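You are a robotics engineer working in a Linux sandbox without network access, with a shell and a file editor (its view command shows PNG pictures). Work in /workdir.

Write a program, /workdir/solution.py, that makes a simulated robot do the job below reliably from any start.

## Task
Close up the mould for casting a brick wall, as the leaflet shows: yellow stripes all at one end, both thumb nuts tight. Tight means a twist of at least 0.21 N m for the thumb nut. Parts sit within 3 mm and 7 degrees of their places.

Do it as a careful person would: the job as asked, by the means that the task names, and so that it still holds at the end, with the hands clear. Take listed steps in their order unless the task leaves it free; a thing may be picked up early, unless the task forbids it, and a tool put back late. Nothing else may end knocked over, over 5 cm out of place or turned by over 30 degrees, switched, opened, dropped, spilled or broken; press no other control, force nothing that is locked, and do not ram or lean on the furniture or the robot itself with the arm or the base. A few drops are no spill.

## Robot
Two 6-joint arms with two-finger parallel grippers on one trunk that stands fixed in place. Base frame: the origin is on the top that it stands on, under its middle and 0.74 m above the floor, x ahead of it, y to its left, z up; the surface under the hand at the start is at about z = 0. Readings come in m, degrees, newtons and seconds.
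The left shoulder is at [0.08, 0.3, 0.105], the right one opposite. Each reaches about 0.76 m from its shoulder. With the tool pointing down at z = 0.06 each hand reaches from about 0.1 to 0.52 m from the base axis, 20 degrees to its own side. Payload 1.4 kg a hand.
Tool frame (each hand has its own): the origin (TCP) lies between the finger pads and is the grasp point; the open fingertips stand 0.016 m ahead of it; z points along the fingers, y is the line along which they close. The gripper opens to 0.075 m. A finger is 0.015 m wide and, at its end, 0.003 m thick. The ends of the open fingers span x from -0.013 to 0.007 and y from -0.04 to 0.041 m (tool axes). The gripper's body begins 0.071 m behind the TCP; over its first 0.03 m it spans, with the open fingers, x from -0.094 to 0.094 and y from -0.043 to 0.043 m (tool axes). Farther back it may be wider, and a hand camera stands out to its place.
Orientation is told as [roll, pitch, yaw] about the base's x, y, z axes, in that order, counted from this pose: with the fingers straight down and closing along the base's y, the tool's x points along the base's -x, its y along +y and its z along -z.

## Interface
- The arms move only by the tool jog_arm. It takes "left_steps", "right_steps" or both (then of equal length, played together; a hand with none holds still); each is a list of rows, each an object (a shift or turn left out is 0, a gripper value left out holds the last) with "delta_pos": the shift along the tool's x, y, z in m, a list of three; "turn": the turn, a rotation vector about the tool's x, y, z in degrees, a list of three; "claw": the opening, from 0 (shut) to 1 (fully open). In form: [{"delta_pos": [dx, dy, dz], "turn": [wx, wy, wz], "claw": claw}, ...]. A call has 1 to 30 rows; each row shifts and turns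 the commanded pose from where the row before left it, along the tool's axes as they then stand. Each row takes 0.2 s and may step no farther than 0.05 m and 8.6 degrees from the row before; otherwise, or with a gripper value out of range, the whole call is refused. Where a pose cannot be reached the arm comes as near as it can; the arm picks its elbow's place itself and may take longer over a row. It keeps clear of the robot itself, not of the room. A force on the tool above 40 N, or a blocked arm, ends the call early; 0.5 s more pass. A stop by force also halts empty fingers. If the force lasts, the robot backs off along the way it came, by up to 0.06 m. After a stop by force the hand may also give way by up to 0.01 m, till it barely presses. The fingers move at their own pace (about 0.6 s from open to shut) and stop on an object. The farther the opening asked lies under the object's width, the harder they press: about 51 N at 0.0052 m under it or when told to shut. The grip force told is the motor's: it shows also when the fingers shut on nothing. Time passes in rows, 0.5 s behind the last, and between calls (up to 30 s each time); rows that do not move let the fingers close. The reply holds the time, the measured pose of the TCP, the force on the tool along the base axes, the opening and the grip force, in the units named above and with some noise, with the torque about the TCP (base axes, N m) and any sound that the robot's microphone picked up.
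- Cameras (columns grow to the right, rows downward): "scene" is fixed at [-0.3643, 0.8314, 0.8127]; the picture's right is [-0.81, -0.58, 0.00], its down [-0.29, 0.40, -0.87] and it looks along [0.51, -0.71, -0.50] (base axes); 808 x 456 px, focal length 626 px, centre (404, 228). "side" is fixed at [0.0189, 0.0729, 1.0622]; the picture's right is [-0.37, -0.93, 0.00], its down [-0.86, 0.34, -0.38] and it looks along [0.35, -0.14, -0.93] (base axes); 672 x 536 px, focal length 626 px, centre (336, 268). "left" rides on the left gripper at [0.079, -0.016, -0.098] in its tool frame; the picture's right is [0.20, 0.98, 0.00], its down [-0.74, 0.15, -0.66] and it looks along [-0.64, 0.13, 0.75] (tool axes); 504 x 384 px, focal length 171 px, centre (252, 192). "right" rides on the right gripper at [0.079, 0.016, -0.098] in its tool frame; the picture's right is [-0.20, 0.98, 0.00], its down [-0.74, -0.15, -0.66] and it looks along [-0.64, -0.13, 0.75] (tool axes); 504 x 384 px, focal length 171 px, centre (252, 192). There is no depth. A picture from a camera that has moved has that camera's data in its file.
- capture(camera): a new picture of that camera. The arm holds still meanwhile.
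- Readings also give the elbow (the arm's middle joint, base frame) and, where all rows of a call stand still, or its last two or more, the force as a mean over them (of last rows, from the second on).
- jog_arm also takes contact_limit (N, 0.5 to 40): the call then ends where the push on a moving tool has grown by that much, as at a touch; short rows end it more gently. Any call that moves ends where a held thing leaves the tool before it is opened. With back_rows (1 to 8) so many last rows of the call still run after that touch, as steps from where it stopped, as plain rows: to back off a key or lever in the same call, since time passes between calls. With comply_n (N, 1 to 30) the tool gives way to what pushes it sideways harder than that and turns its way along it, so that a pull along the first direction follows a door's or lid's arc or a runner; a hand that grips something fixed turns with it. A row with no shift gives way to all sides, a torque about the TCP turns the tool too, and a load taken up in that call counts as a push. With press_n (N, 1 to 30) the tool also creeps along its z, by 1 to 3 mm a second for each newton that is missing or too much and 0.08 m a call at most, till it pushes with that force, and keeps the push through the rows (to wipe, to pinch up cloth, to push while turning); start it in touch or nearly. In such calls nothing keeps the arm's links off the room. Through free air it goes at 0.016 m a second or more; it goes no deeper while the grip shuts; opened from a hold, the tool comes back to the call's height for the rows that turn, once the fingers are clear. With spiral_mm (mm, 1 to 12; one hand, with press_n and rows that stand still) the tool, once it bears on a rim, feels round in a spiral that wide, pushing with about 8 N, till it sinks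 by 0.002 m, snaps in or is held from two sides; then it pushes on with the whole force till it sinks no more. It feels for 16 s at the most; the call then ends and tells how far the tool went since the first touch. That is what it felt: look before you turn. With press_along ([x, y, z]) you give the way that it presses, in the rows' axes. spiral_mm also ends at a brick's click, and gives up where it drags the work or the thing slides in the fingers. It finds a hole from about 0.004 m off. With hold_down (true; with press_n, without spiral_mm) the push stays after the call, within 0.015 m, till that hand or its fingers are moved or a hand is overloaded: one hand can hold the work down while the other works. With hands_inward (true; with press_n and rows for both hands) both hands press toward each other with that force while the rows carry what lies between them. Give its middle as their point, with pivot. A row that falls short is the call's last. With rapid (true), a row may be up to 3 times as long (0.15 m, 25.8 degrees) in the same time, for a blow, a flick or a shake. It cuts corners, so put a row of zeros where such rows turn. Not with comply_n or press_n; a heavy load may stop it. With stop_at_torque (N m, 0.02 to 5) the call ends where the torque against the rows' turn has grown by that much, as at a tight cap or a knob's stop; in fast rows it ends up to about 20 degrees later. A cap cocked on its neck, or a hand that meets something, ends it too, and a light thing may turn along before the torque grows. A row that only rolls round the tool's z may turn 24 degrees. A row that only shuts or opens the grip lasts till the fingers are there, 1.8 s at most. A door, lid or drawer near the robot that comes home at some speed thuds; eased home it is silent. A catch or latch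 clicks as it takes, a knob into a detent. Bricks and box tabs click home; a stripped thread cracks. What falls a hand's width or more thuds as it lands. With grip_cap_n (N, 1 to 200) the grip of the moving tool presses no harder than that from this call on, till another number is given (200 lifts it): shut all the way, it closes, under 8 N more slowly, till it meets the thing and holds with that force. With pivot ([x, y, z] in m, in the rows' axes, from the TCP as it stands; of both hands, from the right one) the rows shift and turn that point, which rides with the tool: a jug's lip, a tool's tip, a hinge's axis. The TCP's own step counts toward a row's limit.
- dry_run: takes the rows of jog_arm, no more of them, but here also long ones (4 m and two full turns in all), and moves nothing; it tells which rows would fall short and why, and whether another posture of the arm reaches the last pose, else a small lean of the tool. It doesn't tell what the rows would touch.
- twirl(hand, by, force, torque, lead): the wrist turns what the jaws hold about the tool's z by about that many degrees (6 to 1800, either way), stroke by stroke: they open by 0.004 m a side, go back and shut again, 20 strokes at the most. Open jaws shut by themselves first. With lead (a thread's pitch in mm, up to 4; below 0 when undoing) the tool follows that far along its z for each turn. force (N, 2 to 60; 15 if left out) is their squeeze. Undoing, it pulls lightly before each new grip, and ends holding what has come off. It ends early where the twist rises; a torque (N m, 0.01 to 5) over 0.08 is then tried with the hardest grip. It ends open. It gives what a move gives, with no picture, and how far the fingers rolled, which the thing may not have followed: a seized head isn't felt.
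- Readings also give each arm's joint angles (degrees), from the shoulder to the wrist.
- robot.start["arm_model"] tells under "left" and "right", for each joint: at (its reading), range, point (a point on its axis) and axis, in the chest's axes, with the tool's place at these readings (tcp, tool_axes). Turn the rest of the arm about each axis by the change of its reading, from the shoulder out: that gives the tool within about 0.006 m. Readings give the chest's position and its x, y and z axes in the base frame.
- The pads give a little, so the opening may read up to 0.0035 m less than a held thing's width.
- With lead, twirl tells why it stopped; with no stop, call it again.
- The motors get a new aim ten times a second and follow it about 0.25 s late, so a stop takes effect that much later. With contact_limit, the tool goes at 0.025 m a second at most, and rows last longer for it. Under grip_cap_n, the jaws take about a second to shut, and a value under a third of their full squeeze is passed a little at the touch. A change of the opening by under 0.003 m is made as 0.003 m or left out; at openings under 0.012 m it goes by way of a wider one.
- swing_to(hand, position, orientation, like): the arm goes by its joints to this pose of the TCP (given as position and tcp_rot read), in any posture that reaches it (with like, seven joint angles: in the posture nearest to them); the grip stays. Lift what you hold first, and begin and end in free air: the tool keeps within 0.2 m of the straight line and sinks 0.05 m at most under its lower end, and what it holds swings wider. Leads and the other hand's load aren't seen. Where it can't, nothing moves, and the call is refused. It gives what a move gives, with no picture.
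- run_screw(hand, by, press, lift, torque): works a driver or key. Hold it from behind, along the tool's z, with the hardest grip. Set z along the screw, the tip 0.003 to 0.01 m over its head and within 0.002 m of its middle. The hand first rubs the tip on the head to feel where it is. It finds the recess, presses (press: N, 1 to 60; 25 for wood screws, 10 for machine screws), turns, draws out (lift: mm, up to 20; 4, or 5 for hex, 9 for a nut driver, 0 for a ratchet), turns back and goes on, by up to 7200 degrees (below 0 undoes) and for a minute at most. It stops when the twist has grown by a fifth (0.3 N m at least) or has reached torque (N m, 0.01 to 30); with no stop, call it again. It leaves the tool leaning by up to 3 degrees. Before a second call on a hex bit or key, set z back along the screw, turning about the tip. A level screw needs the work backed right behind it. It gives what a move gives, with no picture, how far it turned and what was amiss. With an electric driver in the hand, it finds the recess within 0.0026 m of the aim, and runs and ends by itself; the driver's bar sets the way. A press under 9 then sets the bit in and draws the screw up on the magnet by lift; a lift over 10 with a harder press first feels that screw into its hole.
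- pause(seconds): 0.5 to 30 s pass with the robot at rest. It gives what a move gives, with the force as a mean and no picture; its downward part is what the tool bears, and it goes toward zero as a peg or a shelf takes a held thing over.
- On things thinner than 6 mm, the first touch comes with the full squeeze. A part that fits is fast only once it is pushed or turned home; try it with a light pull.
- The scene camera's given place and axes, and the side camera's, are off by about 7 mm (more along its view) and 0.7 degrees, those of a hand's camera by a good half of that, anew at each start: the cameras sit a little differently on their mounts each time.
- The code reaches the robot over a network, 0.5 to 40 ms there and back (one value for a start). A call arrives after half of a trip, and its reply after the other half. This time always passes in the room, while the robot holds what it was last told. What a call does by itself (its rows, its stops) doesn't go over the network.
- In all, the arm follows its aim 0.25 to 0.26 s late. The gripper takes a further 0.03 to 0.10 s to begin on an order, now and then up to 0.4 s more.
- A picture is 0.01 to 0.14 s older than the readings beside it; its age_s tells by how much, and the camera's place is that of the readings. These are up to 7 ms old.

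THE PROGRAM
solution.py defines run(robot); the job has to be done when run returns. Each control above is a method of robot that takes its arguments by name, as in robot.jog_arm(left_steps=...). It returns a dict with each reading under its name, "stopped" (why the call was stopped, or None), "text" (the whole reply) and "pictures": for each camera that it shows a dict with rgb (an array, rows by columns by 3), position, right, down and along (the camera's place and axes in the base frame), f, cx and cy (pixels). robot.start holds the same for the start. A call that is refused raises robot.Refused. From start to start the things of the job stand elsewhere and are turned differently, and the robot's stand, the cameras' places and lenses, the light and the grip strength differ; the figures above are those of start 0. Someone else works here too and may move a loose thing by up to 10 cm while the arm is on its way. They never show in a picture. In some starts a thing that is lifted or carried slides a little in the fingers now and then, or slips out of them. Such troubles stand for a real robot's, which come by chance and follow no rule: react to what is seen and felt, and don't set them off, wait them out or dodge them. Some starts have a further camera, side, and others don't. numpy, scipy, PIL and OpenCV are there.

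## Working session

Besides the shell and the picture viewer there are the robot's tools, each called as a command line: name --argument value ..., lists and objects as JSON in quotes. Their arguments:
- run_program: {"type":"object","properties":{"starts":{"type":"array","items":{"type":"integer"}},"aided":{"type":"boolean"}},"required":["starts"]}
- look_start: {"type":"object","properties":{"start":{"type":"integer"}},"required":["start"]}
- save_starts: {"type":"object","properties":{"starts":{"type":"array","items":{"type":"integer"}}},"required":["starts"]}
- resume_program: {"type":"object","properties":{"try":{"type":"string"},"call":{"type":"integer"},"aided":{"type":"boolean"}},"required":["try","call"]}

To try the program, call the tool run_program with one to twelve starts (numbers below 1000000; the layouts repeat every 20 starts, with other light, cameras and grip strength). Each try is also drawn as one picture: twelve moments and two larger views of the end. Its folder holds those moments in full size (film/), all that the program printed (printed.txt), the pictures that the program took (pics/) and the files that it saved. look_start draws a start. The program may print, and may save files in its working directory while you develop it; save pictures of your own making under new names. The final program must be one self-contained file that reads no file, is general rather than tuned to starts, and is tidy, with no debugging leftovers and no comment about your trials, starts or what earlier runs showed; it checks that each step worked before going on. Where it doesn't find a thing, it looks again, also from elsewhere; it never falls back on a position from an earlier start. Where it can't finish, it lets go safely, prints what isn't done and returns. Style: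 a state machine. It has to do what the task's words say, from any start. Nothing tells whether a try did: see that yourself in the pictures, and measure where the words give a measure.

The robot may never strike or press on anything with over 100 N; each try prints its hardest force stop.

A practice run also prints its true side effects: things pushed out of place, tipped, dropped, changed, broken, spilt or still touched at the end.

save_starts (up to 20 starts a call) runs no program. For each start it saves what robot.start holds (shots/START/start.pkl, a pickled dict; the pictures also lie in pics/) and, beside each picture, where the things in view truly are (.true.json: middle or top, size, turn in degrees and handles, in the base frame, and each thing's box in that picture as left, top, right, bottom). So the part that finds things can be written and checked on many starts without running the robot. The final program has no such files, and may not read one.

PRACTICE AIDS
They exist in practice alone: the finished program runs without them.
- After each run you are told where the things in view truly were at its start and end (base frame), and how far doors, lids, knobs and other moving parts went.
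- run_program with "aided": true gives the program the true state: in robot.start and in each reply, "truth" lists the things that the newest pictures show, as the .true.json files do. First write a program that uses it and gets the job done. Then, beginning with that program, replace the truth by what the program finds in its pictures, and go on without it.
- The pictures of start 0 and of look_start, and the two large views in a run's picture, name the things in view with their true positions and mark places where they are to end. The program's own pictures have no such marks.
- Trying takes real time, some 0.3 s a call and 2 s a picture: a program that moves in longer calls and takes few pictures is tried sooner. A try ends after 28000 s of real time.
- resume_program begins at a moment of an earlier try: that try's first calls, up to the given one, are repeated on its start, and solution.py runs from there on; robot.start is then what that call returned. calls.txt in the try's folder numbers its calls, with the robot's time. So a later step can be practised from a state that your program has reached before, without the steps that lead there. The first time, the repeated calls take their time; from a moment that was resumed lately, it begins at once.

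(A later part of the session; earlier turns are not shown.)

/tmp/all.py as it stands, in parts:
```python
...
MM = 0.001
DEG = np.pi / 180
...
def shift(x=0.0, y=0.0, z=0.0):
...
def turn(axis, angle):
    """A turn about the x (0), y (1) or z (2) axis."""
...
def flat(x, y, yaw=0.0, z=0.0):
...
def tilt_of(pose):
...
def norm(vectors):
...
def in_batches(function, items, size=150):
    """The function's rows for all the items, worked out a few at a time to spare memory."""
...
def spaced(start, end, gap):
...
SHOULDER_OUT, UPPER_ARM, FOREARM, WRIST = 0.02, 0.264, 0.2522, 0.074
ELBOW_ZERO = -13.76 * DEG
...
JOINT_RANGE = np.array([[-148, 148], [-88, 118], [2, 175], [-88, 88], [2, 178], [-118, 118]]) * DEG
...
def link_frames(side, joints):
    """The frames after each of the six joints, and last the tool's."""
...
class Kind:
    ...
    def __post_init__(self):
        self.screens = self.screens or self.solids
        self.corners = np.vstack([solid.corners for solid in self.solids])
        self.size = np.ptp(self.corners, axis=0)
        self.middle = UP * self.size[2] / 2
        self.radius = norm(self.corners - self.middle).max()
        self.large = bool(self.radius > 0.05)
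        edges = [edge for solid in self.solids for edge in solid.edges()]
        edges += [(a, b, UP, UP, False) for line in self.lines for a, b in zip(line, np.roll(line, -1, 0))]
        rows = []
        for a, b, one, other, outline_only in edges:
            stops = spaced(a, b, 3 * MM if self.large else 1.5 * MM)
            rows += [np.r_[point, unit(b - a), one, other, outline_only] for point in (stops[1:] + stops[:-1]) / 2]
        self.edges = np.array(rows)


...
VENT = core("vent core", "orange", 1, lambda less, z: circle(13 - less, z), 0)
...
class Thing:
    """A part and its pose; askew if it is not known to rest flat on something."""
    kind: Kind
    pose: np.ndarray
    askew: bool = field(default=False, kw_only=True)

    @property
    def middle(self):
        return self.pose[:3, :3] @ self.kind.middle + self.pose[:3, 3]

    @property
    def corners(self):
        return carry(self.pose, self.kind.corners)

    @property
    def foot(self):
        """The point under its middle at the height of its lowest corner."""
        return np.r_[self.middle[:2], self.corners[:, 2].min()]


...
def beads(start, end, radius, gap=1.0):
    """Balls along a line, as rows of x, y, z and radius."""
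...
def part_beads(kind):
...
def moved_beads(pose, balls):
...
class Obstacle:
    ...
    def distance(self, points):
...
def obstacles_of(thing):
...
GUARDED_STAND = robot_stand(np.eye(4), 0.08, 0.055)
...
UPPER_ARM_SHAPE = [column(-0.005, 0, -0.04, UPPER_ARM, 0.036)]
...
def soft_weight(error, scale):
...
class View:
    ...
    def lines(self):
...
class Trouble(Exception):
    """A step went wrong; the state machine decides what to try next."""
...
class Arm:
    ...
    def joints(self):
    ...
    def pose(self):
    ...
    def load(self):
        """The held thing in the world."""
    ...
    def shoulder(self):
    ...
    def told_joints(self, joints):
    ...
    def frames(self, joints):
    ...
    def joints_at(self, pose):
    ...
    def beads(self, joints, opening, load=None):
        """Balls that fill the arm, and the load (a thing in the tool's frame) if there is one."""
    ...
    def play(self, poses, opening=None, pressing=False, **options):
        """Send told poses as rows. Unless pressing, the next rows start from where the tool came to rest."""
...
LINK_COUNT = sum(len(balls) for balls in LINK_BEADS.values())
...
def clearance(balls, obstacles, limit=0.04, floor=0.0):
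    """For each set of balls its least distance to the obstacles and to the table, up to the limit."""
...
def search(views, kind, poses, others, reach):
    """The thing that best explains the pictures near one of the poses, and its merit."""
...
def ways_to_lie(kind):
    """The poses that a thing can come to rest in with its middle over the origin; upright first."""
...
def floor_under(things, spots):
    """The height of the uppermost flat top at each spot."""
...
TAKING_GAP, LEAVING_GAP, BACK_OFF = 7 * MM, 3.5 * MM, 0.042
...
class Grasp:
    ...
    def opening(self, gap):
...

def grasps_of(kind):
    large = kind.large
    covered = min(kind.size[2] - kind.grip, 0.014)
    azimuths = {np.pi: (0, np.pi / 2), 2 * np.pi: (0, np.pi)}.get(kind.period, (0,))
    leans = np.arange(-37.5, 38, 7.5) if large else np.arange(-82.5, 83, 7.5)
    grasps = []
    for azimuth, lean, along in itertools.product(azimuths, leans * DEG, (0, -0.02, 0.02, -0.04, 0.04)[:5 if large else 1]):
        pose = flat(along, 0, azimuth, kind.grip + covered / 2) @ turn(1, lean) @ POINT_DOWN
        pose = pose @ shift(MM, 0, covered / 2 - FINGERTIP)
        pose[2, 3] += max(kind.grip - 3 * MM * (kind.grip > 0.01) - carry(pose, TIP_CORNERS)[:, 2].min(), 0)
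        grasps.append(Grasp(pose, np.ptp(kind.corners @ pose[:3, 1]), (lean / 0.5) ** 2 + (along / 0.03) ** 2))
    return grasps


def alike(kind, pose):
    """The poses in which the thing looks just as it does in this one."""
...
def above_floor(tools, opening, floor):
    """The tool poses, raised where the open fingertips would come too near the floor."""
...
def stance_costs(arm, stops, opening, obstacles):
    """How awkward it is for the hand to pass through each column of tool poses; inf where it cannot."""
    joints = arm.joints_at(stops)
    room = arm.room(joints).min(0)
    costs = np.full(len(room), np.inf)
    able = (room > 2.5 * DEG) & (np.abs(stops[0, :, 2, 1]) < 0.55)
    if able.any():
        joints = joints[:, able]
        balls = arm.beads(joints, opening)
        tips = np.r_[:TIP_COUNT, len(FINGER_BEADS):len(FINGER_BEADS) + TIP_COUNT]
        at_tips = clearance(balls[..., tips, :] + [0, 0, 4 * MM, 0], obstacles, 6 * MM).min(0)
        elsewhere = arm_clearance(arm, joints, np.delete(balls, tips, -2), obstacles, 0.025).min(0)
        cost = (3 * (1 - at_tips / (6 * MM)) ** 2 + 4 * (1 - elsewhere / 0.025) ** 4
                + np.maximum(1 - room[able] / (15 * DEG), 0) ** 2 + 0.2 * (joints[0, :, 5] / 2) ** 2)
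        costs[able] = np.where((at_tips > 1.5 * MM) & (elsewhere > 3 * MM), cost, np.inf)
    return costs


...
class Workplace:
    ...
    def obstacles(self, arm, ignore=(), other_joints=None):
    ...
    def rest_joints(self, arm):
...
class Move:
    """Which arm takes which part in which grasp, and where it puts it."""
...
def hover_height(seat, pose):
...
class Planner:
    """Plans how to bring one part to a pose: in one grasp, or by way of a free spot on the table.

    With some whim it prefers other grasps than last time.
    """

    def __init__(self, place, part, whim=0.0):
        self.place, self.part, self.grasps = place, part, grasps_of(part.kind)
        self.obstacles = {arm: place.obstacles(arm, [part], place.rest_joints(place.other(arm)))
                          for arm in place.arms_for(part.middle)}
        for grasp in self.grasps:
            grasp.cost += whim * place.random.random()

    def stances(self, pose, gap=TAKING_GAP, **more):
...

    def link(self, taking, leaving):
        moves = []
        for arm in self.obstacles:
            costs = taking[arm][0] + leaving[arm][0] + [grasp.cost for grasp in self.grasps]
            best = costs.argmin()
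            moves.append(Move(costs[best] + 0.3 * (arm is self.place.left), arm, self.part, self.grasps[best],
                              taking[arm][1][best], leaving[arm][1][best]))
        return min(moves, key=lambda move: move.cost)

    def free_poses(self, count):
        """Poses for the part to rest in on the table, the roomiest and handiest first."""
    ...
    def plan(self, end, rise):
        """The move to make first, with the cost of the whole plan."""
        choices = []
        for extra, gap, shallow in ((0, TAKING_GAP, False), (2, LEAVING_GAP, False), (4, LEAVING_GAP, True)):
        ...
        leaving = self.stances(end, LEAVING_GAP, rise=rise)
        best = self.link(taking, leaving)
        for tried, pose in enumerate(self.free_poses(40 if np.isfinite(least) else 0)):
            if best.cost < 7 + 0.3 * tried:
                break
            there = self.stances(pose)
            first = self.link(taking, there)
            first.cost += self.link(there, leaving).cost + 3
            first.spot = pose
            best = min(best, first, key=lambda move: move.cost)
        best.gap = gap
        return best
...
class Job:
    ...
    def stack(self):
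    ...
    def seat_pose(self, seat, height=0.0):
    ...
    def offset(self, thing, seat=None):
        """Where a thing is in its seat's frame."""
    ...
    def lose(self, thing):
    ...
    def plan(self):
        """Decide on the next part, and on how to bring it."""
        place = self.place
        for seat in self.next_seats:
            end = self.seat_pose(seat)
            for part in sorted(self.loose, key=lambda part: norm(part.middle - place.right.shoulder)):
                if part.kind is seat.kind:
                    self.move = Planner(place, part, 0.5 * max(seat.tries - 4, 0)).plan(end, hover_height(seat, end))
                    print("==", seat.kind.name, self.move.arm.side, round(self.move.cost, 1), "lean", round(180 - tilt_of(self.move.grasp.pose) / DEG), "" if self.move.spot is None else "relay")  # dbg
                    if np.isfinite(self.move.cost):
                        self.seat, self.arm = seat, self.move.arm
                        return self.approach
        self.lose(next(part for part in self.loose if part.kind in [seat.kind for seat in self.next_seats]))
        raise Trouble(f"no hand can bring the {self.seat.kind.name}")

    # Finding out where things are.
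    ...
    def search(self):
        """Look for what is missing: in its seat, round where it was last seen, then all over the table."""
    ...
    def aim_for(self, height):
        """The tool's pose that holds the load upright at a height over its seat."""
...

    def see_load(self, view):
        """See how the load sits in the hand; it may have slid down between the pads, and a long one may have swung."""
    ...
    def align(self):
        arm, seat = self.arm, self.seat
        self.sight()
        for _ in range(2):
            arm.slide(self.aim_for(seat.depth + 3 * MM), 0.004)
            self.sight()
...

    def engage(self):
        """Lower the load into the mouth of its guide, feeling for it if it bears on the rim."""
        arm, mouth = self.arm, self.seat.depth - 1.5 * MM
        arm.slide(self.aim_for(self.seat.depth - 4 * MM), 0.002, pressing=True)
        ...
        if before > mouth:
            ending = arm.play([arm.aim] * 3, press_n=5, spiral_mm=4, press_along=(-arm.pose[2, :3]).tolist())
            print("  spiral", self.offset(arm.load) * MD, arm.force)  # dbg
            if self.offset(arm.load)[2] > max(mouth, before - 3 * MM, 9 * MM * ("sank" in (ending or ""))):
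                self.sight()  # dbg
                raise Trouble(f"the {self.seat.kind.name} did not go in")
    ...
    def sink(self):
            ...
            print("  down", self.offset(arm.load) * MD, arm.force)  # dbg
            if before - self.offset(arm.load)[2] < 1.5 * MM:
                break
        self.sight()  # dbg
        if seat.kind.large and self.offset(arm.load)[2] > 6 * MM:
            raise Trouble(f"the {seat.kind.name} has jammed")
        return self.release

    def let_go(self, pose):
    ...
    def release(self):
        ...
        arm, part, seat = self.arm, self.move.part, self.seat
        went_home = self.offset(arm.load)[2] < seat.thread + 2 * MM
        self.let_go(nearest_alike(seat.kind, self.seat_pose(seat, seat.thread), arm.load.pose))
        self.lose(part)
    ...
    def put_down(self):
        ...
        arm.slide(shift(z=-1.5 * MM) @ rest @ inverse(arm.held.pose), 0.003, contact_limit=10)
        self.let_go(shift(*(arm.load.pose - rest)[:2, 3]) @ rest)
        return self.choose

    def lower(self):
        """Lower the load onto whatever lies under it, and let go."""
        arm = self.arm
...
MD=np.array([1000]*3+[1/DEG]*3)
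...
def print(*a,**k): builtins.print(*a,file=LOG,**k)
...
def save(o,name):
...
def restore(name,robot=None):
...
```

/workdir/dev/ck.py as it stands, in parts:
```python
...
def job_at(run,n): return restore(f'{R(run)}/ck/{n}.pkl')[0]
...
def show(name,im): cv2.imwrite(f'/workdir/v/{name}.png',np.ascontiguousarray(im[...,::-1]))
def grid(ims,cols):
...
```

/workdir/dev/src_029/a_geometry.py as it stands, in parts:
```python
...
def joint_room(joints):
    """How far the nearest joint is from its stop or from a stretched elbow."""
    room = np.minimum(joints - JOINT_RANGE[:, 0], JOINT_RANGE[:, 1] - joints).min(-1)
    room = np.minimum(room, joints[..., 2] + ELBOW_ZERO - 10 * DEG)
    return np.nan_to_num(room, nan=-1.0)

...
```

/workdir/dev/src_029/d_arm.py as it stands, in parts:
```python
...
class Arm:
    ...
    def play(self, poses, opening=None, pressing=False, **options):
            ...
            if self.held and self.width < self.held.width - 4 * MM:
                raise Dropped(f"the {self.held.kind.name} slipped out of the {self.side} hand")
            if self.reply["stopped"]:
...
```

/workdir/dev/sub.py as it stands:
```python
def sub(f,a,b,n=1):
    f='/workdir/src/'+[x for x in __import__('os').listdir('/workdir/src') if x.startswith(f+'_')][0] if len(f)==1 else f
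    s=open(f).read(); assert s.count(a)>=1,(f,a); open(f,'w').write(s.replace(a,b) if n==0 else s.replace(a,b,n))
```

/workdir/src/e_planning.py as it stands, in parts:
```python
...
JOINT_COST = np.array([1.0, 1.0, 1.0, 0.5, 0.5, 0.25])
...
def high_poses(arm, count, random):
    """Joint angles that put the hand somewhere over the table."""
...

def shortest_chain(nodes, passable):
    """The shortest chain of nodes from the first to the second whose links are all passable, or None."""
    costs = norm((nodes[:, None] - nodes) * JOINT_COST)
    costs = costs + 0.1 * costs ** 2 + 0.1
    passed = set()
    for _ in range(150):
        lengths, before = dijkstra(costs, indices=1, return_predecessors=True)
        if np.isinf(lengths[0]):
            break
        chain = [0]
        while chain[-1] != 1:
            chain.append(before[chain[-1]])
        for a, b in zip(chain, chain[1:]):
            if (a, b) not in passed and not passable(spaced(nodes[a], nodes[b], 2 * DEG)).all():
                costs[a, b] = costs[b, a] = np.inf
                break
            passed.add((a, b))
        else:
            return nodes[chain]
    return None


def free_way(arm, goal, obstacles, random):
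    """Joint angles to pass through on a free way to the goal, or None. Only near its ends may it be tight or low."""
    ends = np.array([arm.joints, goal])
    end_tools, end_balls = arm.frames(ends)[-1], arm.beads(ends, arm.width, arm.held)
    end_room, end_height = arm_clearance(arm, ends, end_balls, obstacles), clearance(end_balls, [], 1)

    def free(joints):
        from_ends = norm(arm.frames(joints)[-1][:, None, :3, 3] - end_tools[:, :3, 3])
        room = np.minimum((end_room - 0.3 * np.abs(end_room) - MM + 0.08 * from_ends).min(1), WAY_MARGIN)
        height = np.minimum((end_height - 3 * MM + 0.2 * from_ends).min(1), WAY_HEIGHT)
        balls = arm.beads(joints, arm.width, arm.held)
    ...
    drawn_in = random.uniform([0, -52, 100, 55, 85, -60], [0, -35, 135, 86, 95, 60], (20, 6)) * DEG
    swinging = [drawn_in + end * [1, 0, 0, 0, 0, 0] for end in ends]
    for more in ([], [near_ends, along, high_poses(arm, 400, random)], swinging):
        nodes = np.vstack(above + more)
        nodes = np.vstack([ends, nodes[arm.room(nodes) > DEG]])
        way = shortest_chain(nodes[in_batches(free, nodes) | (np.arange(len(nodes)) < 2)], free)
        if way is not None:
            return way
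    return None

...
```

```bash
cd /workdir && export OMP_NUM_THREADS=1 OPENBLAS_NUM_THREADS=1 && cat > /tmp/e.py <<'E'
exec(open('/workdir/dev/sub.py').read())
s=open('/workdir/src/e_planning.py').read()
a=s.index('def shortest_chain'); b=s.index('def free_way')
s=s[:a]+'''def shortest_chain(nodes, passable):
    """A short chain of nodes from the first to the second whose links are all passable, or None.

    Links are tried as they are needed; one that fails makes those that pass near the same place dearer.
    """
    points = nodes * JOINT_COST
    links = points - points[:, None]
    lengths = norm(links)
    costs, passed = lengths + 0.1 * lengths ** 2 + 0.1, set()
    for _ in range(150):
        totals, before = dijkstra(costs, indices=1, return_predecessors=True)
        if np.isinf(totals[0]):
            break
        chain = [0]
        while chain[-1] != 1:
            chain.append(before[chain[-1]])
        for a, b in zip(chain, chain[1:]):
            way = spaced(nodes[a], nodes[b], 2 * DEG)
            blocked = [] if (a, b) in passed else way[~passable(way)]
            if len(blocked):
                to_block = (blocked[len(blocked) // 2] * JOINT_COST - points)[:, None]
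                share = np.clip((links * to_block).sum(-1) / (lengths ** 2 + 1e-9), 0, 1)
                costs += 0.1 * soft_weight(norm(to_block - share[..., None] * links), 0.25)
                costs[a, b] = costs[b, a] = np.inf
                break
            passed.add((a, b))
        else:
            return nodes[chain]
    return None


'''+s[b:]
open('/workdir/src/e_planning.py','w').write(s)
sub('e','''    swinging = [drawn_in + end * [1, 0, 0, 0, 0, 0] for end in ends]
    for more in ([], [near_ends, along, high_poses(arm, 400, random)], swinging):
        nodes = np.vstack(above + more)
        nodes = np.vstack([ends, nodes[arm.room(nodes) > DEG]])
        way = shortest_chain(nodes[in_batches(free, nodes) | (np.arange(len(nodes)) < 2)], free)
''','''    swinging = [drawn_in + end * [1, 0, 0, 0, 0, 0] for end in ends]
    nodes = ends
    for more in (above, [near_ends, along, high_poses(arm, 400, random), *swinging]):
        more = np.vstack(more)
        more = more[arm.room(more) > DEG]
        nodes = np.vstack([nodes, more[in_batches(free, more)]]) if len(more) else nodes
        way = shortest_chain(nodes, free)
''')
sub('a','''    """How far the nearest joint is from its stop or from a stretched elbow."""
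    room = np.minimum(joints - JOINT_RANGE[:, 0], JOINT_RANGE[:, 1] - joints).min(-1)
    room = np.minimum(room, joints[..., 2] + ELBOW_ZERO - 10 * DEG)
''','''    """How far the nearest joint is from its stop, from a stretched elbow, or from a wrist over the shoulder."""
    room = np.minimum(joints - JOINT_RANGE[:, 0], JOINT_RANGE[:, 1] - joints).min(-1)
    wrist_out = SHOULDER_OUT + np.sin(np.cumsum(joints[..., 1:4], -1) + [0, ELBOW_ZERO, 0]) @ [UPPER_ARM, FOREARM, WRIST]
    room = np.min([room, joints[..., 2] + ELBOW_ZERO - 10 * DEG, (wrist_out - 0.06) / UPPER_ARM], 0)
''')
E
python3 /tmp/e.py; cat > dev/t3.py <<'E'
exec(open('/workdir/dev/ck.py').read())
import time
for n in (115,147):
    job=job_at('029_start133',n); pl=job.place; arm=job.arm
    goal=arm.joints_at(job.aim_for(hover_height(job.seat,job.seat_pose(job.seat))))
    obs=pl.obstacles(arm); t=time.time()
    for _ in range(4):
        w=free_way(arm,goal,obs,pl.random); print(None if w is None else (w/DEG).round().astype(int).tolist(),round(time.time()-t))
E
python3 dev/t3.py; nproc; free -g | head -2
```

```text
[[132, -11, 131, 72, 97, -32], [120, -35, 118, 82, 124, -27], [57, -28, 120, 79, 108, 18], [20, 9, 114, 73, 84, 22]] 3
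[[132, -11, 131, 72, 97, -32], [104, -46, 119, 71, 85, 11], [47, -26, 117, 84, 72, 32], [20, 9, 114, 73, 84, 22]] 6
[[132, -11, 131, 72, 97, -32], [116, -31, 113, 84, 92, -36], [80, -32, 106, 83, 88, -36], [20, 9, 114, 73, 84, 22]] 8
[[132, -11, 131, 72, 97, -32], [109, -35, 122, 80, 114, -17], [67, -25, 110, 80, 119, -9], [20, 9, 114, 73, 84, 22]] 10
[[134, -4, 128, 75, 100, -27], [106, -42, 124, 86, 117, -27], [58, -17, 115, 68, 106, 4], [19, 16, 109, 78, 82, 20]] 2
[[134, -4, 128, 75, 100, -27], [108, -38, 115, 80, 82, 23], [48, -13, 117, 75, 87, 33], [19, 16, 109, 78, 82, 20]] 4
[[134, -4, 128, 75, 100, -27], [108, -41, 118, 84, 122, -8], [19, 16, 109, 78, 82, 20]] 7
[[134, -4, 128, 75, 100, -27], [124, -37, 119, 71, 97, -30], [85, -39, 105, 76, 118, -16], [19, 16, 109, 78, 82, 20]] 11
1
               total        used        free      shared  buff/cache   available
Mem:               3           0           3           0           0           3
```

```bash
cd /workdir && export OMP_NUM_THREADS=1 OPENBLAS_NUM_THREADS=1 && cat > dev/t3.py <<'E'
exec(open('/workdir/dev/ck.py').read())
import time
job=job_at('029_start126',494); pl=job.place
part=[p for p in job.loose if p.kind is VENT][0]; print(inverse(pl.stand)@part.pose)
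print([(t.kind.name,((t.middle-part.middle)*1000).round()) for t in pl.things if norm(t.middle-part.middle)<.15])
P=Planner(pl,part)
for gap,sh in((TAKING_GAP,0),(LEAVING_GAP,0),(LEAVING_GAP,1)):
    for a,(c,t) in P.stances(part.pose,gap,shallow=sh).items(): print(a.side,c.round(1))
arm=pl.right; obs=P.obstacles[arm]
for g in P.grasps:
    tools=alike(VENT,part.pose)@g.pose; tools=tools[np.abs(tools[:,2,1])<.1]; tools=above_floor(tools,g.opening(LEAVING_GAP),0.); tools=tools[tools[:,2,2]<0]
    for T in tools[:1]:
        j=arm.joints_at(T); 
        if np.isnan(j).any(): continue
        balls=arm.beads(j,g.opening(LEAVING_GAP)); true,told=arm.frames(j),link_frames(arm.side,arm.told_joints(j)); hand=moved_beads(inverse(true[-1]), balls[..., :-LINK_COUNT, :])
        d=np.array([(o.distance(balls[:,:3])-balls[:,3]) for o in obs]); i,k=np.unravel_index(d.argmin(),d.shape)
        print(round(180-tilt_of(T)/DEG),(j/DEG).round().astype(int),round(arm.room(j)/DEG),(np.array([clearance(moved_beads(inverse(f[1]) @ f[-1], hand), UPPER_ARM_SHAPE, .1, -1) for f in (true, told)]+[clearance(moved_beads(told[-1], hand), GUARDED_STAND, .1, -1),clearance(balls,obs,.1,-1),clearance(balls,[],1)])*1000).round(),i,k)
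E
python3 dev/t3.py
```

```text
[[ 0.00  0.28  0.96  0.15]
 [-0.00  0.96 -0.28 -0.20]
 [-1.00  0.00  0.00  0.01]
 [ 0.00  0.00  0.00  1.00]]
[('base', array([135.00, -30.00,  33.00])), ('air riser', array([61.00, 23.00, 13.00])), ('lower mould half', array([135.00, -31.00,  11.00])), ('window core', array([139.00,   5.00,  20.00])), ('vent core', array([0.00, 0.00, 0.00])), ('door core', array([132.00, -23.00,  20.00]))]
right [1.30  inf  inf  inf  inf  inf  inf  inf  inf  inf  inf  inf  inf  inf  inf  inf  inf  inf  inf  inf  inf  inf 1.00]
left [inf inf inf inf inf inf inf inf inf inf inf inf inf inf inf inf inf inf inf inf inf inf inf]
right [0.70 1.40  inf  inf  inf  inf  inf  inf  inf  inf  inf  inf  inf  inf  inf  inf  inf  inf  inf  inf  inf  inf 0.90]
left [inf inf inf inf inf inf inf inf inf inf inf inf inf inf inf inf inf inf inf inf inf inf inf]
right [0.30 0.90  inf  inf  inf  inf  inf  inf  inf  inf  inf  inf  inf  inf  inf  inf  inf  inf  inf  inf  inf  inf 0.40]
left [inf inf inf inf inf inf inf inf inf inf inf inf inf inf inf inf inf inf inf inf inf inf inf]
7 [ 28 -16 145  58  85  44] 24 [36.00 49.00 45.00  9.00  1.00] 46 36
15 [ 23  -9 142  60  81  39] 28 [46.00 59.00 50.00  6.00  1.00] 46 36
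22 [ 19  -1 139  62  77  34] 31 [55.00 67.00 48.00 -3.00  1.00] 63 44
30 [ 17   7 136  64  74  30] 29 [ 59.00  66.00  46.00 -11.00   1.00] 56 44
37 [ 14  15 133  67  72  26] 26 [ 59.00  66.00  45.00 -15.00   1.00] 61 108
45 [ 13  23 130  70  70  22] 23 [ 58.00  66.00  42.00 -18.00 -13.00] 56 98
52 [ 11  31 127  73  69  18] 20 [ 56.00  63.00  40.00 -25.00 -27.00] 63 113
60 [ 10  38 124  76  67  15] 17 [ 53.00  60.00  38.00 -29.00 -41.00] 62 113
67 [ 10  46 121  80  66  11] 13 [ 50.00  57.00  36.00 -35.00 -68.00] 55 113
75 [ 10  53 118  84  65   8] 9 [ 47.00  53.00  34.00 -40.00 -96.00] 36 139
82 [ 10  60 115  88  64   4] 5 [  42.00   49.00   32.00  -29.00 -122.00] 36 139
90 [ 10  67 112  92  63   1] 1 [  37.00   44.00   30.00  -22.00 -146.00] 34 132
82 [  11   42  122   99   63 -176] -56 [ 52.00  61.00  38.00 -42.00 -86.00] 36 137
75 [  12   34  125   95   63 -171] -52 [ 51.00  59.00  40.00 -27.00 -68.00] 57 137
67 [  14   26  128   92   63 -167] -48 [ 48.00  57.00  42.00 -16.00 -49.00] 36 120
60 [  16   18  131   88   63 -162] -43 [ 46.00  54.00  44.00 -16.00 -30.00] 55 121
52 [  18   10  134   84   63 -157] -37 [ 43.00  51.00  46.00 -22.00 -11.00] 36 122
45 [  22    2  137   81   64 -151] -31 [ 39.00  47.00  43.00 -12.00   2.00] 55 122
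37 [  26   -6  140   77   66 -144] -24 [34.00 42.00 35.00  6.00  2.00] 63 122
30 [  32  -14  143   74   68 -136] -17 [29.00 38.00 29.00 15.00  2.00] 46 92
22 [  39  -21  145   71   71 -127] -8 [25.00 34.00 25.00 19.00  2.00] 46 88
15 [  47  -27  148   68   76 -117] 2 [20.00 29.00 17.00 20.00  2.00] 9 108
7 [  57  -31  150   65   82 -107] 13 [14.00 24.00  9.00 18.00  1.00] 9 108
```

```bash
cd /workdir && export OMP_NUM_THREADS=1 OPENBLAS_NUM_THREADS=1 && cat > /tmp/e.py <<'E'
exec(open('/workdir/dev/sub.py').read())
sub('i','''            first.cost += self.link(there, leaving).cost + 3
''','''            first.cost += 3 + min(self.link(there, leaving).cost, 9 + self.link(there, there).cost)
''')
sub('i','''in one grasp, or by way of a free spot on the table.''','''in one grasp, or by way of free spots on the table.''')
sub('j','''        """Decide on the next part, and on how to bring it."""
        place = self.place
        for seat in self.next_seats:
            end = self.seat_pose(seat)
            for part in sorted(self.loose, key=lambda part: norm(part.middle - place.right.shoulder)):
                if part.kind is seat.kind:
                    self.move = Planner(place, part, 0.5 * max(seat.tries - 4, 0)).plan(end, hover_height(seat, end))
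                    print("==", seat.kind.name, self.move.arm.side, round(self.move.cost, 1), "lean", round(180 - tilt_of(self.move.grasp.pose) / DEG), "" if self.move.spot is None else "relay")  # dbg
                    if np.isfinite(self.move.cost):
                        self.seat, self.arm = seat, self.move.arm
                        return self.approach
        self.lose(next(part for part in self.loose if part.kind in [seat.kind for seat in self.next_seats]))
        raise Trouble(f"no hand can bring the {self.seat.kind.name}")
''','''        """Decide on the next part, and on how to bring it. One that has fallen on the mould comes first."""
        place = self.place
        parts = sorted(self.loose, key=lambda part: norm(part.middle - place.right.shoulder))
        pairs = [(seat, part) for seat in self.next_seats for part in parts if part.kind is seat.kind]
        fallen = [(seat, part) for seat, part in pairs if floor_under(self.stack, part.middle) > 0]
        pairs = sorted(fallen, key=lambda pair: norm(self.offset(*pair[::-1])[:2])) or pairs
        for seat, part in pairs:
            end = self.seat_pose(seat)
            self.move = Planner(place, part, 0.5 * max(seat.tries - 4, 0)).plan(end, hover_height(seat, end))
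            print("==", seat.kind.name, self.move.arm.side, round(self.move.cost, 1), "lean", round(180 - tilt_of(self.move.grasp.pose) / DEG), "" if self.move.spot is None else "relay")  # dbg
            if np.isfinite(self.move.cost):
                self.seat, self.arm = seat, self.move.arm
                return self.approach
        self.lose(part)
        raise Trouble(f"no hand can bring the {part.kind.name}")
''')
sub('j','''    def engage(self):
        """Lower the load into the mouth of its guide, feeling for it if it bears on the rim."""
''','''    def feel_round(self, width):
        """Press the load down lightly in a spiral; true if it was felt to sink."""
        arm = self.arm
        ending = arm.play([arm.aim] * 3, press_n=5, spiral_mm=width, press_along=(-arm.pose[2, :3]).tolist())
        print("  spiral", self.offset(arm.load) * MD, arm.force)  # dbg
        return "sank" in (ending or "")

    def engage(self):
        """Lower the load into the mouth of its guide, feeling for it if it bears on the rim."""
''')
sub('j','''            ending = arm.play([arm.aim] * 3, press_n=5, spiral_mm=4, press_along=(-arm.pose[2, :3]).tolist())
            print("  spiral", self.offset(arm.load) * MD, arm.force)  # dbg
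            if self.offset(arm.load)[2] > max(mouth, before - 3 * MM, 9 * MM * ("sank" in (ending or ""))):
''','''            sank = self.feel_round(4)
            if self.offset(arm.load)[2] > max(mouth, before - 3 * MM, 9 * MM * sank):
''')
sub('j','''        arm, seat = self.arm, self.seat
        for _ in range(9):
            before = self.offset(arm.load)[2]
''','''        """Lower the load down its guide, feeling round once if it catches on the way."""
        arm, seat, felt = self.arm, self.seat, False
        for _ in range(10):
            before = self.offset(arm.load)[2]
''')
sub('j','''            if before - self.offset(arm.load)[2] < 1.5 * MM:
                break
''','''            if before - self.offset(arm.load)[2] < 1.5 * MM:
                if felt or self.is_home:
                    break
                felt = True
                self.feel_round(2)
''')
sub('j','''        went_home = self.offset(arm.load)[2] < seat.thread + 2 * MM
''','''        went_home = self.is_home
''')
sub('j','''    def see_load(self, view):''','''    @property
    def is_home(self):
        return self.offset(self.arm.load)[2] < self.seat.thread + 2 * MM

    def see_load(self, view):''')
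E
python3 /tmp/e.py; cat > dev/mc.py <<'E'
exec(open('/workdir/dev/ck.py').read())
import time,builtins
rng=np.random.default_rng(int(sys.argv[1])); T0=time.time(); L=[]
for d in sorted(glob.glob('/workdir/runs/02[789]_*')):
    seen=set(); lines=open(d+'/log.txt').read().split('\n')
    for a,b in zip(lines,lines[1:]):
        m=re.match(r'\[(\d+) \d+s\] plan',a)
        if m and not re.search('mould|plate',b): L.append((d,int(m[1])+0))
print(len(L))
while time.time()-T0<float(sys.argv[2]):
    d,n=L[rng.integers(len(L))]
    try: job=restore(f'{d}/ck/{n}.pkl')[0]
    except Exception as e: continue
    pl=job.place; seat=job.seat
    if not job.move or job.move.part not in job.loose or job.move.part.kind.large or job.move.part.kind is not seat.kind: continue
    part=job.move.part; k=part.kind; ways=ways_to_lie(k); obs=pl.obstacles(pl.right,[part],pl.rest_joints(pl.left))
    for _ in range(100):
        w=rng.integers(len(ways)); pose=flat(*(part.middle[:2]+rng.normal(0,.045,2)),rng.uniform(0,7))@ways[w]
        if clearance(moved_beads(pose,part_beads(k)),obs,.01,-1)>0: break
    part.pose=pose; at=(inverse(pl.stand)@pose)[:2,3]; t=time.time(); chain=[]; near=clearance(moved_beads(pose,part_beads(k)),obs,.05,-1)
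    os.makedirs('/workdir/dev/mc',exist_ok=True); name=f'{sys.argv[1]}_{int(time.time()-T0)}'; save(job,f'/workdir/dev/mc/{name}.pkl')
    for step in range(4):
        end=job.seat_pose(seat); mv=Planner(pl,part).plan(end,hover_height(seat,end))
        chain.append(f'{mv.arm.side[0]}{mv.cost:.0f}')
        if not np.isfinite(mv.cost) or mv.spot is None: break
        part.pose=mv.spot
    ok=np.isfinite(mv.cost) and mv.spot is None
    print('ok ' if ok else 'BAD',name,d[-3:],k.name,'way',w,(at*1000).round(),'near',round(near*1000),*chain,f'{time.time()-t:.0f}s',flush=True)
E
timeout 575 python3 dev/mc.py 1 520 > /tmp/mc1.txt 2>&1; grep -c ^ok /tmp/mc1.txt; grep -v '^ok.* [rl][0-9] [0-9]*s$' /tmp/mc1.txt | cut -c1-110
```

```text
130
109
BAD 1_0 132 vent core way 1 [454.00  79.00] near 14 rinf 1s
BAD 1_1 133 vent core way 1 [ 422.00 -225.00] near 12 r23 r19 r19 r19 31s
BAD 1_34 126 window core way 1 [150.00  85.00] near 50 l26 l19 l19 l19 7s
BAD 1_44 130 air riser way 2 [ 219.00 -425.00] near 50 rinf 1s
BAD 1_46 130 vent core way 1 [283.00 213.00] near 16 linf 1s
BAD 1_47 133 thumb nut way 1 [ 183.00 -574.00] near 3 rinf 1s
BAD 1_48 132 window core way 1 [259.00 -71.00] near 39 r19 r19 r19 r19 6s
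BAD 1_56 127 door core way 2 [267.00 125.00] near 18 l22 r18 r19 r18 7s
BAD 1_73 132 window core way 1 [236.00 -89.00] near 16 l27 r20 r19 r19 6s
BAD 1_81 130 air riser way 2 [ 180.00 -429.00] near 46 rinf 1s
BAD 1_82 132 door core way 1 [542.00 152.00] near 33 linf 1s
BAD 1_82 127 air riser way 2 [ 487.00 -368.00] near 24 rinf 1s
BAD 1_84 135 thumb nut way 2 [ 301.00 -377.00] near 39 rinf 1s
BAD 1_84 135 air riser way 1 [ 224.00 -236.00] near 23 rinf 1s
BAD 1_91 132 door core way 2 [611.00 180.00] near 50 linf 1s
BAD 1_91 131 air riser way 2 [ 609.00 -258.00] near 11 rinf 1s
BAD 1_92 130 thumb nut way 2 [ 244.00 -241.00] near 32 rinf 1s
BAD 1_94 127 thumb nut way 2 [ 165.00 -323.00] near 11 rinf 1s
BAD 1_96 132 window core way 1 [315.00 -38.00] near 50 r25 r19 r19 r19 7s
BAD 1_103 132 window core way 1 [254.00 -29.00] near 30 l20 l20 l20 l20 6s
BAD 1_109 133 thumb nut way 2 [ 240.00 -416.00] near 34 rinf 1s
BAD 1_110 131 air riser way 2 [ 496.00 -280.00] near 35 rinf 1s
BAD 1_110 135 thumb nut way 1 [ 263.00 -415.00] near 6 rinf 1s
BAD 1_122 134 thumb nut way 2 [ 206.00 -443.00] near 23 rinf 1s
BAD 1_129 135 window core way 1 [ 117.00 -385.00] near 7 rinf 0s
BAD 1_130 126 window core way 1 [207.00  35.00] near 50 l21 l19 l19 l19 6s
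BAD 1_136 135 collar way 1 [ 493.00 -479.00] near 50 rinf 1s
BAD 1_143 126 vent core way 1 [ 189.00 -242.00] near 45 l20 l19 l19 l19 31s
BAD 1_180 127 pouring cup way 2 [317.00 -11.00] near 23 rinf 1s
BAD 1_182 127 door core way 1 [280.00 157.00] near 12 l24 l20 l19 l19 7s
BAD 1_189 130 window core way 1 [207.00 101.00] near 50 l21 r19 r19 r19 7s
BAD 1_208 133 air riser way 2 [ 275.00 -530.00] near 28 rinf 0s
BAD 1_212 131 window core way 1 [497.00  67.00] near 27 rinf 0s
BAD 1_215 135 pouring cup way 2 [ 311.00 -235.00] near 50 rinf 1s
BAD 1_216 127 door core way 1 [249.00 123.00] near 40 l25 l20 l19 l19 7s
BAD 1_224 133 air riser way 1 [ 372.00 -289.00] near 7 rinf 1s
BAD 1_225 130 door core way 2 [91.00 -8.00] near 31 l20 l19 l19 l19 7s
BAD 1_241 127 window core way 1 [  61.00 -182.00] near 6 rinf 0s
BAD 1_241 135 pouring cup way 2 [ 206.00 -271.00] near 50 rinf 1s
BAD 1_252 134 air riser way 2 [ 392.00 -274.00] near 7 rinf 1s
BAD 1_253 132 air riser way 1 [ 435.00 -138.00] near 1 rinf 1s
BAD 1_255 126 window core way 1 [ 174.00 -254.00] near 46 rinf 0s
BAD 1_257 132 window core way 1 [221.00 -45.00] near 9 r22 r19 r19 r19 7s
BAD 1_267 131 air riser way 2 [ 284.00 -370.00] near 50 rinf 1s
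BAD 1_268 127 door core way 2 [244.00 105.00] near 50 r18 r18 r19 r18 8s
BAD 1_299 127 vent core way 1 [  66.00 -149.00] near 43 r25 r21 r19 r19 35s
BAD 1_338 133 air riser way 2 [ 290.00 -497.00] near 8 rinf 0s
BAD 1_339 134 vent core way 1 [ 403.00 -266.00] near 5 rinf 1s
BAD 1_339 134 thumb nut way 2 [ 188.00 -329.00] near 37 rinf 1s
BAD 1_343 135 window core way 0 [ 116.00 -359.00] near 9 rinf 0s
BAD 1_346 133 thumb nut way 2 [ 133.00 -486.00] near 50 rinf 1s
BAD 1_346 135 air riser way 2 [ 251.00 -239.00] near 9 rinf 1s
BAD 1_355 130 air riser way 2 [ 225.00 -368.00] near 12 rinf 1s
BAD 1_356 126 vent core way 1 [ 215.00 -328.00] near 21 r22 r21 r21 r19 34s
BAD 1_398 132 window core way 1 [329.00  -3.00] near 50 r21 r19 r19 r19 7s
BAD 1_406 133 pouring cup way 2 [ 177.00 -429.00] near 50 rinf 1s
BAD 1_407 134 thumb nut way 2 [ 260.00 -402.00] near 50 rinf 1s
BAD 1_410 130 air riser way 2 [ 184.00 -347.00] near 48 rinf 1s
BAD 1_411 126 window core way 1 [319.00  45.00] near 50 r19 r19 r19 r19 8s
BAD 1_419 132 thumb nut way 2 [ 199.00 -268.00] near 28 rinf 1s
BAD 1_420 134 thumb nut way 2 [ 314.00 -330.00] near 28 rinf 1s
BAD 1_426 127 window core way 1 [312.00 -39.00] near 2 l21 l19 l19 l19 7s
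BAD 1_434 135 thumb nut way 2 [ 222.00 -437.00] near 50 rinf 1s
BAD 1_435 133 window core way 1 [ -41.00 -132.00] near 46 r25 r19 r19 r19 7s
BAD 1_443 135 air riser way 2 [ 201.00 -202.00] near 22 rinf 1s
BAD 1_444 133 window core way 0 [  92.00 -183.00] near 3 rinf 1s
BAD 1_445 133 window core way 1 [290.00 101.00] near 34 r20 r19 r19 r19 8s
BAD 1_452 132 air riser way 2 [ 331.00 -203.00] near 50 rinf 1s
BAD 1_456 132 window core way 1 [ 274.00 -217.00] near 1 r26 l19 l19 l19 7s
BAD 1_462 133 pouring cup way 2 [ 158.00 -369.00] near 17 rinf 1s
BAD 1_464 126 door core way 1 [ 354.00 -246.00] near 9 r26 l19 l19 l20 8s
BAD 1_474 133 window core way 1 [ -26.00 -129.00] near 49 r20 r19 r19 r19 8s
BAD 1_491 130 window core way 1 [285.00 -19.00] near 50 r24 r19 r19 r19 8s
BAD 1_500 132 window core way 1 [264.00   3.00] near 37 r20 r19 r19 r19 7s
BAD 1_507 135 pouring cup way 2 [ 304.00 -323.00] near 26 rinf 1s
BAD 1_508 133 air riser way 2 [ 379.00 -259.00] near 34 rinf 1s
BAD 1_508 130 pouring cup way 2 [ 191.00 -373.00] near 50 rinf 1s
BAD 1_509 130 window core way 1 [103.00  22.00] near 38 l19 r19 r19 r19 8s
```

```bash
cd /workdir && for f in runs/02[3-9]*/log.txt; do awk -v f=${f:5:12} '/slipped|INJECT/{k=$0; w=1} w&&/confirm/&&/T\[ *-?[0-9]\.[0-9] +-?[0-9]\.[0-9] +-?[0-9]\./{print f,substr(k,1,36),"|",$NF; w=0}' $f; done | sed 's/Trouble: the//'
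```

```text
029_start126 INJECT lower mould half 0.89 [  62.5 | 0
029_start126 INJECT window core 0.96 [  61.2 -282 | 79
029_start126 INJECT vent core 0.01 [  -9.5 -308.7 | 90
029_start130 INJECT window core 0.09 [ -14.2 -150 | 0
029_start130 INJECT upper mould half 0.26 [ 130.2 | 13
029_start130 INJECT collar 0.17 [  96.3 -481.4    | 0
029_start130 INJECT thumb nut 0.92 [  80.7 -383.0 | 0
029_start132 INJECT window core 0.65 [ -59.0 -208 | 90
029_start132 INJECT air riser 0.97 [ -68.7 -301.2 | 0
029_start134 INJECT thumb nut 0.12 [  -4.3 -556.1 | 0
029_start134 INJECT air riser 0.11 [ 136.1 -348.0 | 0
029_start135  collar slipped out of t | 180
```

```bash
cd /workdir && for f in runs/0[12]*/log.txt; do grep -H -B1 'slipped' $f | tr '\n' ' ' | sed 's/runs\/\([0-9]*_start[0-9]*\)\/log.txt/\1/; s/runs\/[0-9]*_start[0-9]*\/log.txt//g; s/Trouble: the//g; s/out of the//g; s/\[stop\][^:]*:[^:]*//g' | cut -c1-150; echo; done | grep . | head -20; grep -h -A45 'INJECT window core 0.65' runs/029_start132/log.txt | grep '==\|confirm\|Trouble' | cut -c1-110
```

```text
021_start101-   : thumb nut slipped  right hand. 
024_start120-   : thumb nut slipped  right hand. 
025_start125-   [text] 277 heard: thud : collar slipped  right hand. 
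025_start129-   : air riser slipped  right hand. 
025_start130-   : upper mould half slipped  left hand. 
029_start135-   : collar slipped  right hand. 
Trouble: injected.
  confirm 181 window core [ -43.6 -192.8   32.9] 0.37 0.17 -> 0.86 0.87 True 90 T[-0.4 -1.2  0.1] 90
== window core right inf lean 82 
== window core right inf lean 82 
== vent core left 0.4 lean 8 
== window core right inf lean 82 
== window core right inf lean 82 
== window core right inf lean 82 
== window core right 0.3 lean 0 
```

```bash
cd /workdir && export OMP_NUM_THREADS=1 OPENBLAS_NUM_THREADS=1 && cat > /tmp/e.py <<'E'
exec(open('/workdir/dev/sub.py').read())
sub('g','''def grasps_of(kind):
    large = kind.large
''','''def grasps_of(kind, tilt=0.0):
    """The grasps for a part that lies at this tilt, and for all its poses from there to upright."""
    large = kind.large
''')
sub('g','''    leans = np.arange(-37.5, 38, 7.5) if large else np.arange(-82.5, 83, 7.5)
''','''    leans = np.arange(-180, 181, 7.5) * DEG
    leans = leans[np.abs(leans) < (40 * DEG if large else tilt + 55 * DEG)]
''')
sub('g','azimuths, leans * DEG,','azimuths, leans,')
sub('g','''(np.abs(stops[0, :, 2, 1]) < 0.55)
''','''(np.abs(stops[0, :, 2, 1]) < 0.55) & (stops[0, :, 2, 2] < -0.3)
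''')
sub('i','''        self.place, self.part, self.grasps = place, part, grasps_of(part.kind)
''','''        self.place, self.part, self.grasps = place, part, grasps_of(part.kind, tilt_of(part.pose))
        turns = np.array([grasp.pose[:3, :3] for grasp in self.grasps])
        self.apart = np.arccos(np.clip((np.einsum("aij,bij->ab", turns, turns) - 1) / 2, -1, 1))
''')
sub('i','''    def link(self, taking, leaving):
        moves = []
        for arm in self.obstacles:
            costs = taking[arm][0] + leaving[arm][0] + [grasp.cost for grasp in self.grasps]
            best = costs.argmin()
            moves.append(Move(costs[best] + 0.3 * (arm is self.place.left), arm, self.part, self.grasps[best],
                              taking[arm][1][best], leaving[arm][1][best]))
        return min(moves, key=lambda move: move.cost)
''','''    def link(self, taking, leaving, slack=0.0):
        """The best move between two sets of stances. With slack the part may be let go that much tilted."""
        extra = np.where(self.apart < slack, 40 * self.apart ** 2, np.inf)
        np.fill_diagonal(extra, 0)
        moves = []
        for arm in self.obstacles:
            costs = (taking[arm][0] + [grasp.cost for grasp in self.grasps])[:, None] + leaving[arm][0] + extra
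            held, left = np.unravel_index(costs.argmin(), costs.shape)
            moves.append(Move(costs[held, left] + 0.3 * (arm is self.place.left), arm, self.part, self.grasps[held],
                              taking[arm][1][held], leaving[arm][1][left]))
        return min(moves, key=lambda move: move.cost)
''')
sub('i','''        best = self.link(taking, leaving)
        for tried, pose in enumerate(self.free_poses(40 if np.isfinite(least) else 0)):
            if best.cost < 7 + 0.3 * tried:
                break
            there = self.stances(pose)
            first = self.link(taking, there)
            first.cost += 3 + min(self.link(there, leaving).cost, 9 + self.link(there, there).cost)
            first.spot = pose
            best = min(best, first, key=lambda move: move.cost)
''','''        best, kind, stages = self.link(taking, leaving), self.part.kind, [(leaving, 0.0, 0.0)]
        for tried, pose in enumerate(self.free_poses(80 if np.isfinite(least) else 0)):
            if best.cost < 7 + 0.3 * tried + 0.02 * tried ** 2:
                break
            there = self.stances(pose)
            slack = 16 * DEG * (kind.topples and (pose[2, 2] < 0.9 or not kind.top_heavy))
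            onward = 3 + min(self.link(there, *stage).cost + rest for *stage, rest in stages)
            stages.append((there, slack, onward))
            first = self.link(taking, there, slack)
            first.cost += onward
            first.spot = first.leaving @ inverse(first.grasp.pose)
            first.spot[2, 3] -= Thing(kind, first.spot).foot[2]
            best = min(best, first, key=lambda move: move.cost)
''')
sub('b','''        self.large = bool(self.radius > 0.05)
''','''        self.large = bool(self.radius > 0.05)
        self.top_heavy = bool(np.ptp(self.corners[self.corners[:, 2] == 0, 1]) < 0.4 * self.size[2])
''')
sub('j','''        self.let_go(shift(*(arm.load.pose - rest)[:2, 3]) @ rest)
        return self.choose
''','''        self.let_go(shift(*(arm.load.pose - rest)[:2, 3]) @ rest)
        if tilt_of(rest) > 2 * DEG:
            self.lose(move.part)
        return self.choose
''')
E
python3 /tmp/e.py; cat > dev/mc2.py <<'E'
exec(open('/workdir/dev/ck.py').read())
import time
T0=time.time()
for name in sys.argv[1:]:
    job=restore(f'/workdir/dev/mc/{name}.pkl'); pl=job.place; seat=job.seat; part=job.move.part; k=part.kind; chain=[]; t=time.time()
    at=(inverse(pl.stand)@part.pose)[:2,3]; t0=tilt_of(part.pose)
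    for step in range(5):
        end=job.seat_pose(seat); mv=Planner(pl,part).plan(end,hover_height(seat,end))
        chain.append(f'{mv.arm.side[0]}{mv.cost:.0f}'+('' if mv.spot is None else f'>{tilt_of(mv.spot)/DEG:.0f}'))
        if not np.isfinite(mv.cost) or mv.spot is None: break
        W=[flat(*mv.spot[:2,3],a)@w@turn(2,b) for w in ways_to_lie(k) for a in np.arange(0,360,5)*DEG for b in np.arange(0,6.2,k.period or 7)]
        sc=[(w[:3,2]@mv.spot[:3,2])+(.3*np.trace(w[:3,:3].T@mv.spot[:3,:3]) if k.period else 0) for w in W]; part.pose=W[np.argmax(sc)]
    ok=np.isfinite(mv.cost) and mv.spot is None
    print('ok ' if ok else 'BAD',name,k.name,round(t0/DEG),(at*1000).astype(int),*chain,f'{time.time()-t:.0f}s',flush=True)
E
grep ^BAD /tmp/mc1.txt | awk '{print $2}' | uniq > /tmp/bad1.txt; timeout 570 python3 dev/mc2.py $(head -24 /tmp/bad1.txt)
```

```text
ok  1_0 vent core 0 [353 192] l1 1s
ok  1_1 vent core 90 [ 421 -224] r17>90 r8>7 r0 6s
ok  1_34 window core 90 [150  85] l21>90 l8>7 r0 2s
ok  1_44 vent core 0 [ 176 -180] r0 1s
ok  1_46 vent core 90 [282 212] l20>90 l5 6s
ok  1_47 window core 0 [269 -32] r1 0s
ok  1_48 window core 90 [259 -71] r11>15 r0 1s
ok  1_56 door core 90 [266 124] l15>15 r1 2s
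ok  1_73 window core 90 [235 -88] l22>98 l9>7 r0 2s
ok  1_81 air riser 180 [ 180 -429] r38>105 l4 16s
ok  1_82 air riser 180 [ 486 -368] r42>105 r14>90 r4 19s
ok  1_84 air riser 90 [ 224 -235] r19>90 r4 7s
BAD 1_91 air riser 180 [ 608 -258] rinf 1s
ok  1_92 thumb nut 180 [ 243 -241] r33>105 l3 12s
ok  1_94 thumb nut 180 [ 165 -323] r78>180 l32>97 r4 34s
ok  1_96 window core 90 [314 -38] r20>90 r9>7 r2 2s
ok  1_103 window core 90 [253 -28] l13>15 l1 1s
ok  1_109 thumb nut 180 [ 239 -415] r44>105 l9>8 r0 18s
BAD 1_110 thumb nut 90 [ 262 -414] rinf 1s
ok  1_122 thumb nut 180 [ 206 -442] r33>97 r5 12s
BAD 1_129 window core 90 [ 116 -385] rinf 0s
ok  1_130 window core 90 [206  34] l11>15 r0 1s
BAD 1_136 collar 90 [ 493 -479] rinf 1s
ok  1_143 vent core 90 [ 188 -241] l8>7 r0 2s
```

```bash
cd /workdir && export OMP_NUM_THREADS=1 OPENBLAS_NUM_THREADS=1 && timeout 575 python3 dev/mc2.py $(tail -n +25 /tmp/bad1.txt) > /tmp/mc2.txt; grep -c ^ok /tmp/mc2.txt; grep -v ^ok /tmp/mc2.txt; grep -c '>.*>.*>' /tmp/mc2.txt
```

```text
39
BAD 1_180 pouring cup 180 [317 -10] rinf 30s
BAD 1_241 pouring cup 180 [ 205 -271] rinf 28s
BAD 1_406 pouring cup 180 [ 177 -428] rinf 33s
BAD 1_444 window core 0 [  91 -182] rinf 0s
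BAD 1_462 pouring cup 180 [ 158 -368] rinf 31s
BAD 1_507 pouring cup 180 [ 303 -322] rinf 27s
BAD 1_508 pouring cup 180 [ 190 -372] rinf 34s
0
```

```bash
cd /workdir && export OMP_NUM_THREADS=1 OPENBLAS_NUM_THREADS=1 && cat > /tmp/e.py <<'E'
exec(open('/workdir/dev/sub.py').read())
sub('i','''            slack = 16 * DEG * (kind.topples and (pose[2, 2] < 0.9 or not kind.top_heavy))
''','''            slack = 31 * DEG if pose[2, 2] < 0.9 else 16 * DEG * (kind.topples and not kind.top_heavy)
''')
E
python3 /tmp/e.py; python3 dev/mc2.py 1_180 1_406; cat > dev/top.py <<'E'
exec(open('/workdir/dev/ck.py').read())
ims=[]
for name in sys.argv[1:]:
    job=restore(f'/workdir/dev/mc/{name}.pkl'); pl=job.place; part=job.move.part
    obs=pl.obstacles(pl.right,[part],pl.rest_joints(pl.left)); g=np.arange(-.15,.15,.001)
    im=np.zeros((300,300,3),np.uint8)+255
    for z,c in((.15,225),(.08,190),(.03,130),(.005,60)):
        P=np.stack(np.broadcast_arrays(part.middle[0]-g[:,None],part.middle[1]-g,z),-1)
        im[np.min([o.distance(P) for o in obs],0)<=0]=c
    for z in (.004,.01):
        P[...,2]=z; im[np.min([o.distance(P) for o in obstacles_of(part)],0)<=0]=(255,0,0)
    cv2.putText(im,name,(2,12),0,.45,(0,0,255),1); im[-1]=im[:,-1]=0; ims.append(im)
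show('a',grid(ims,4))
E
python3 dev/top.py 1_91 1_110 1_129 1_136 1_444
```

```text
ok  1_180 pouring cup 180 [317 -10] r44>98 r7 17s
ok  1_406 pouring cup 180 [ 177 -428] r41>98 r8>68 r2 17s
```

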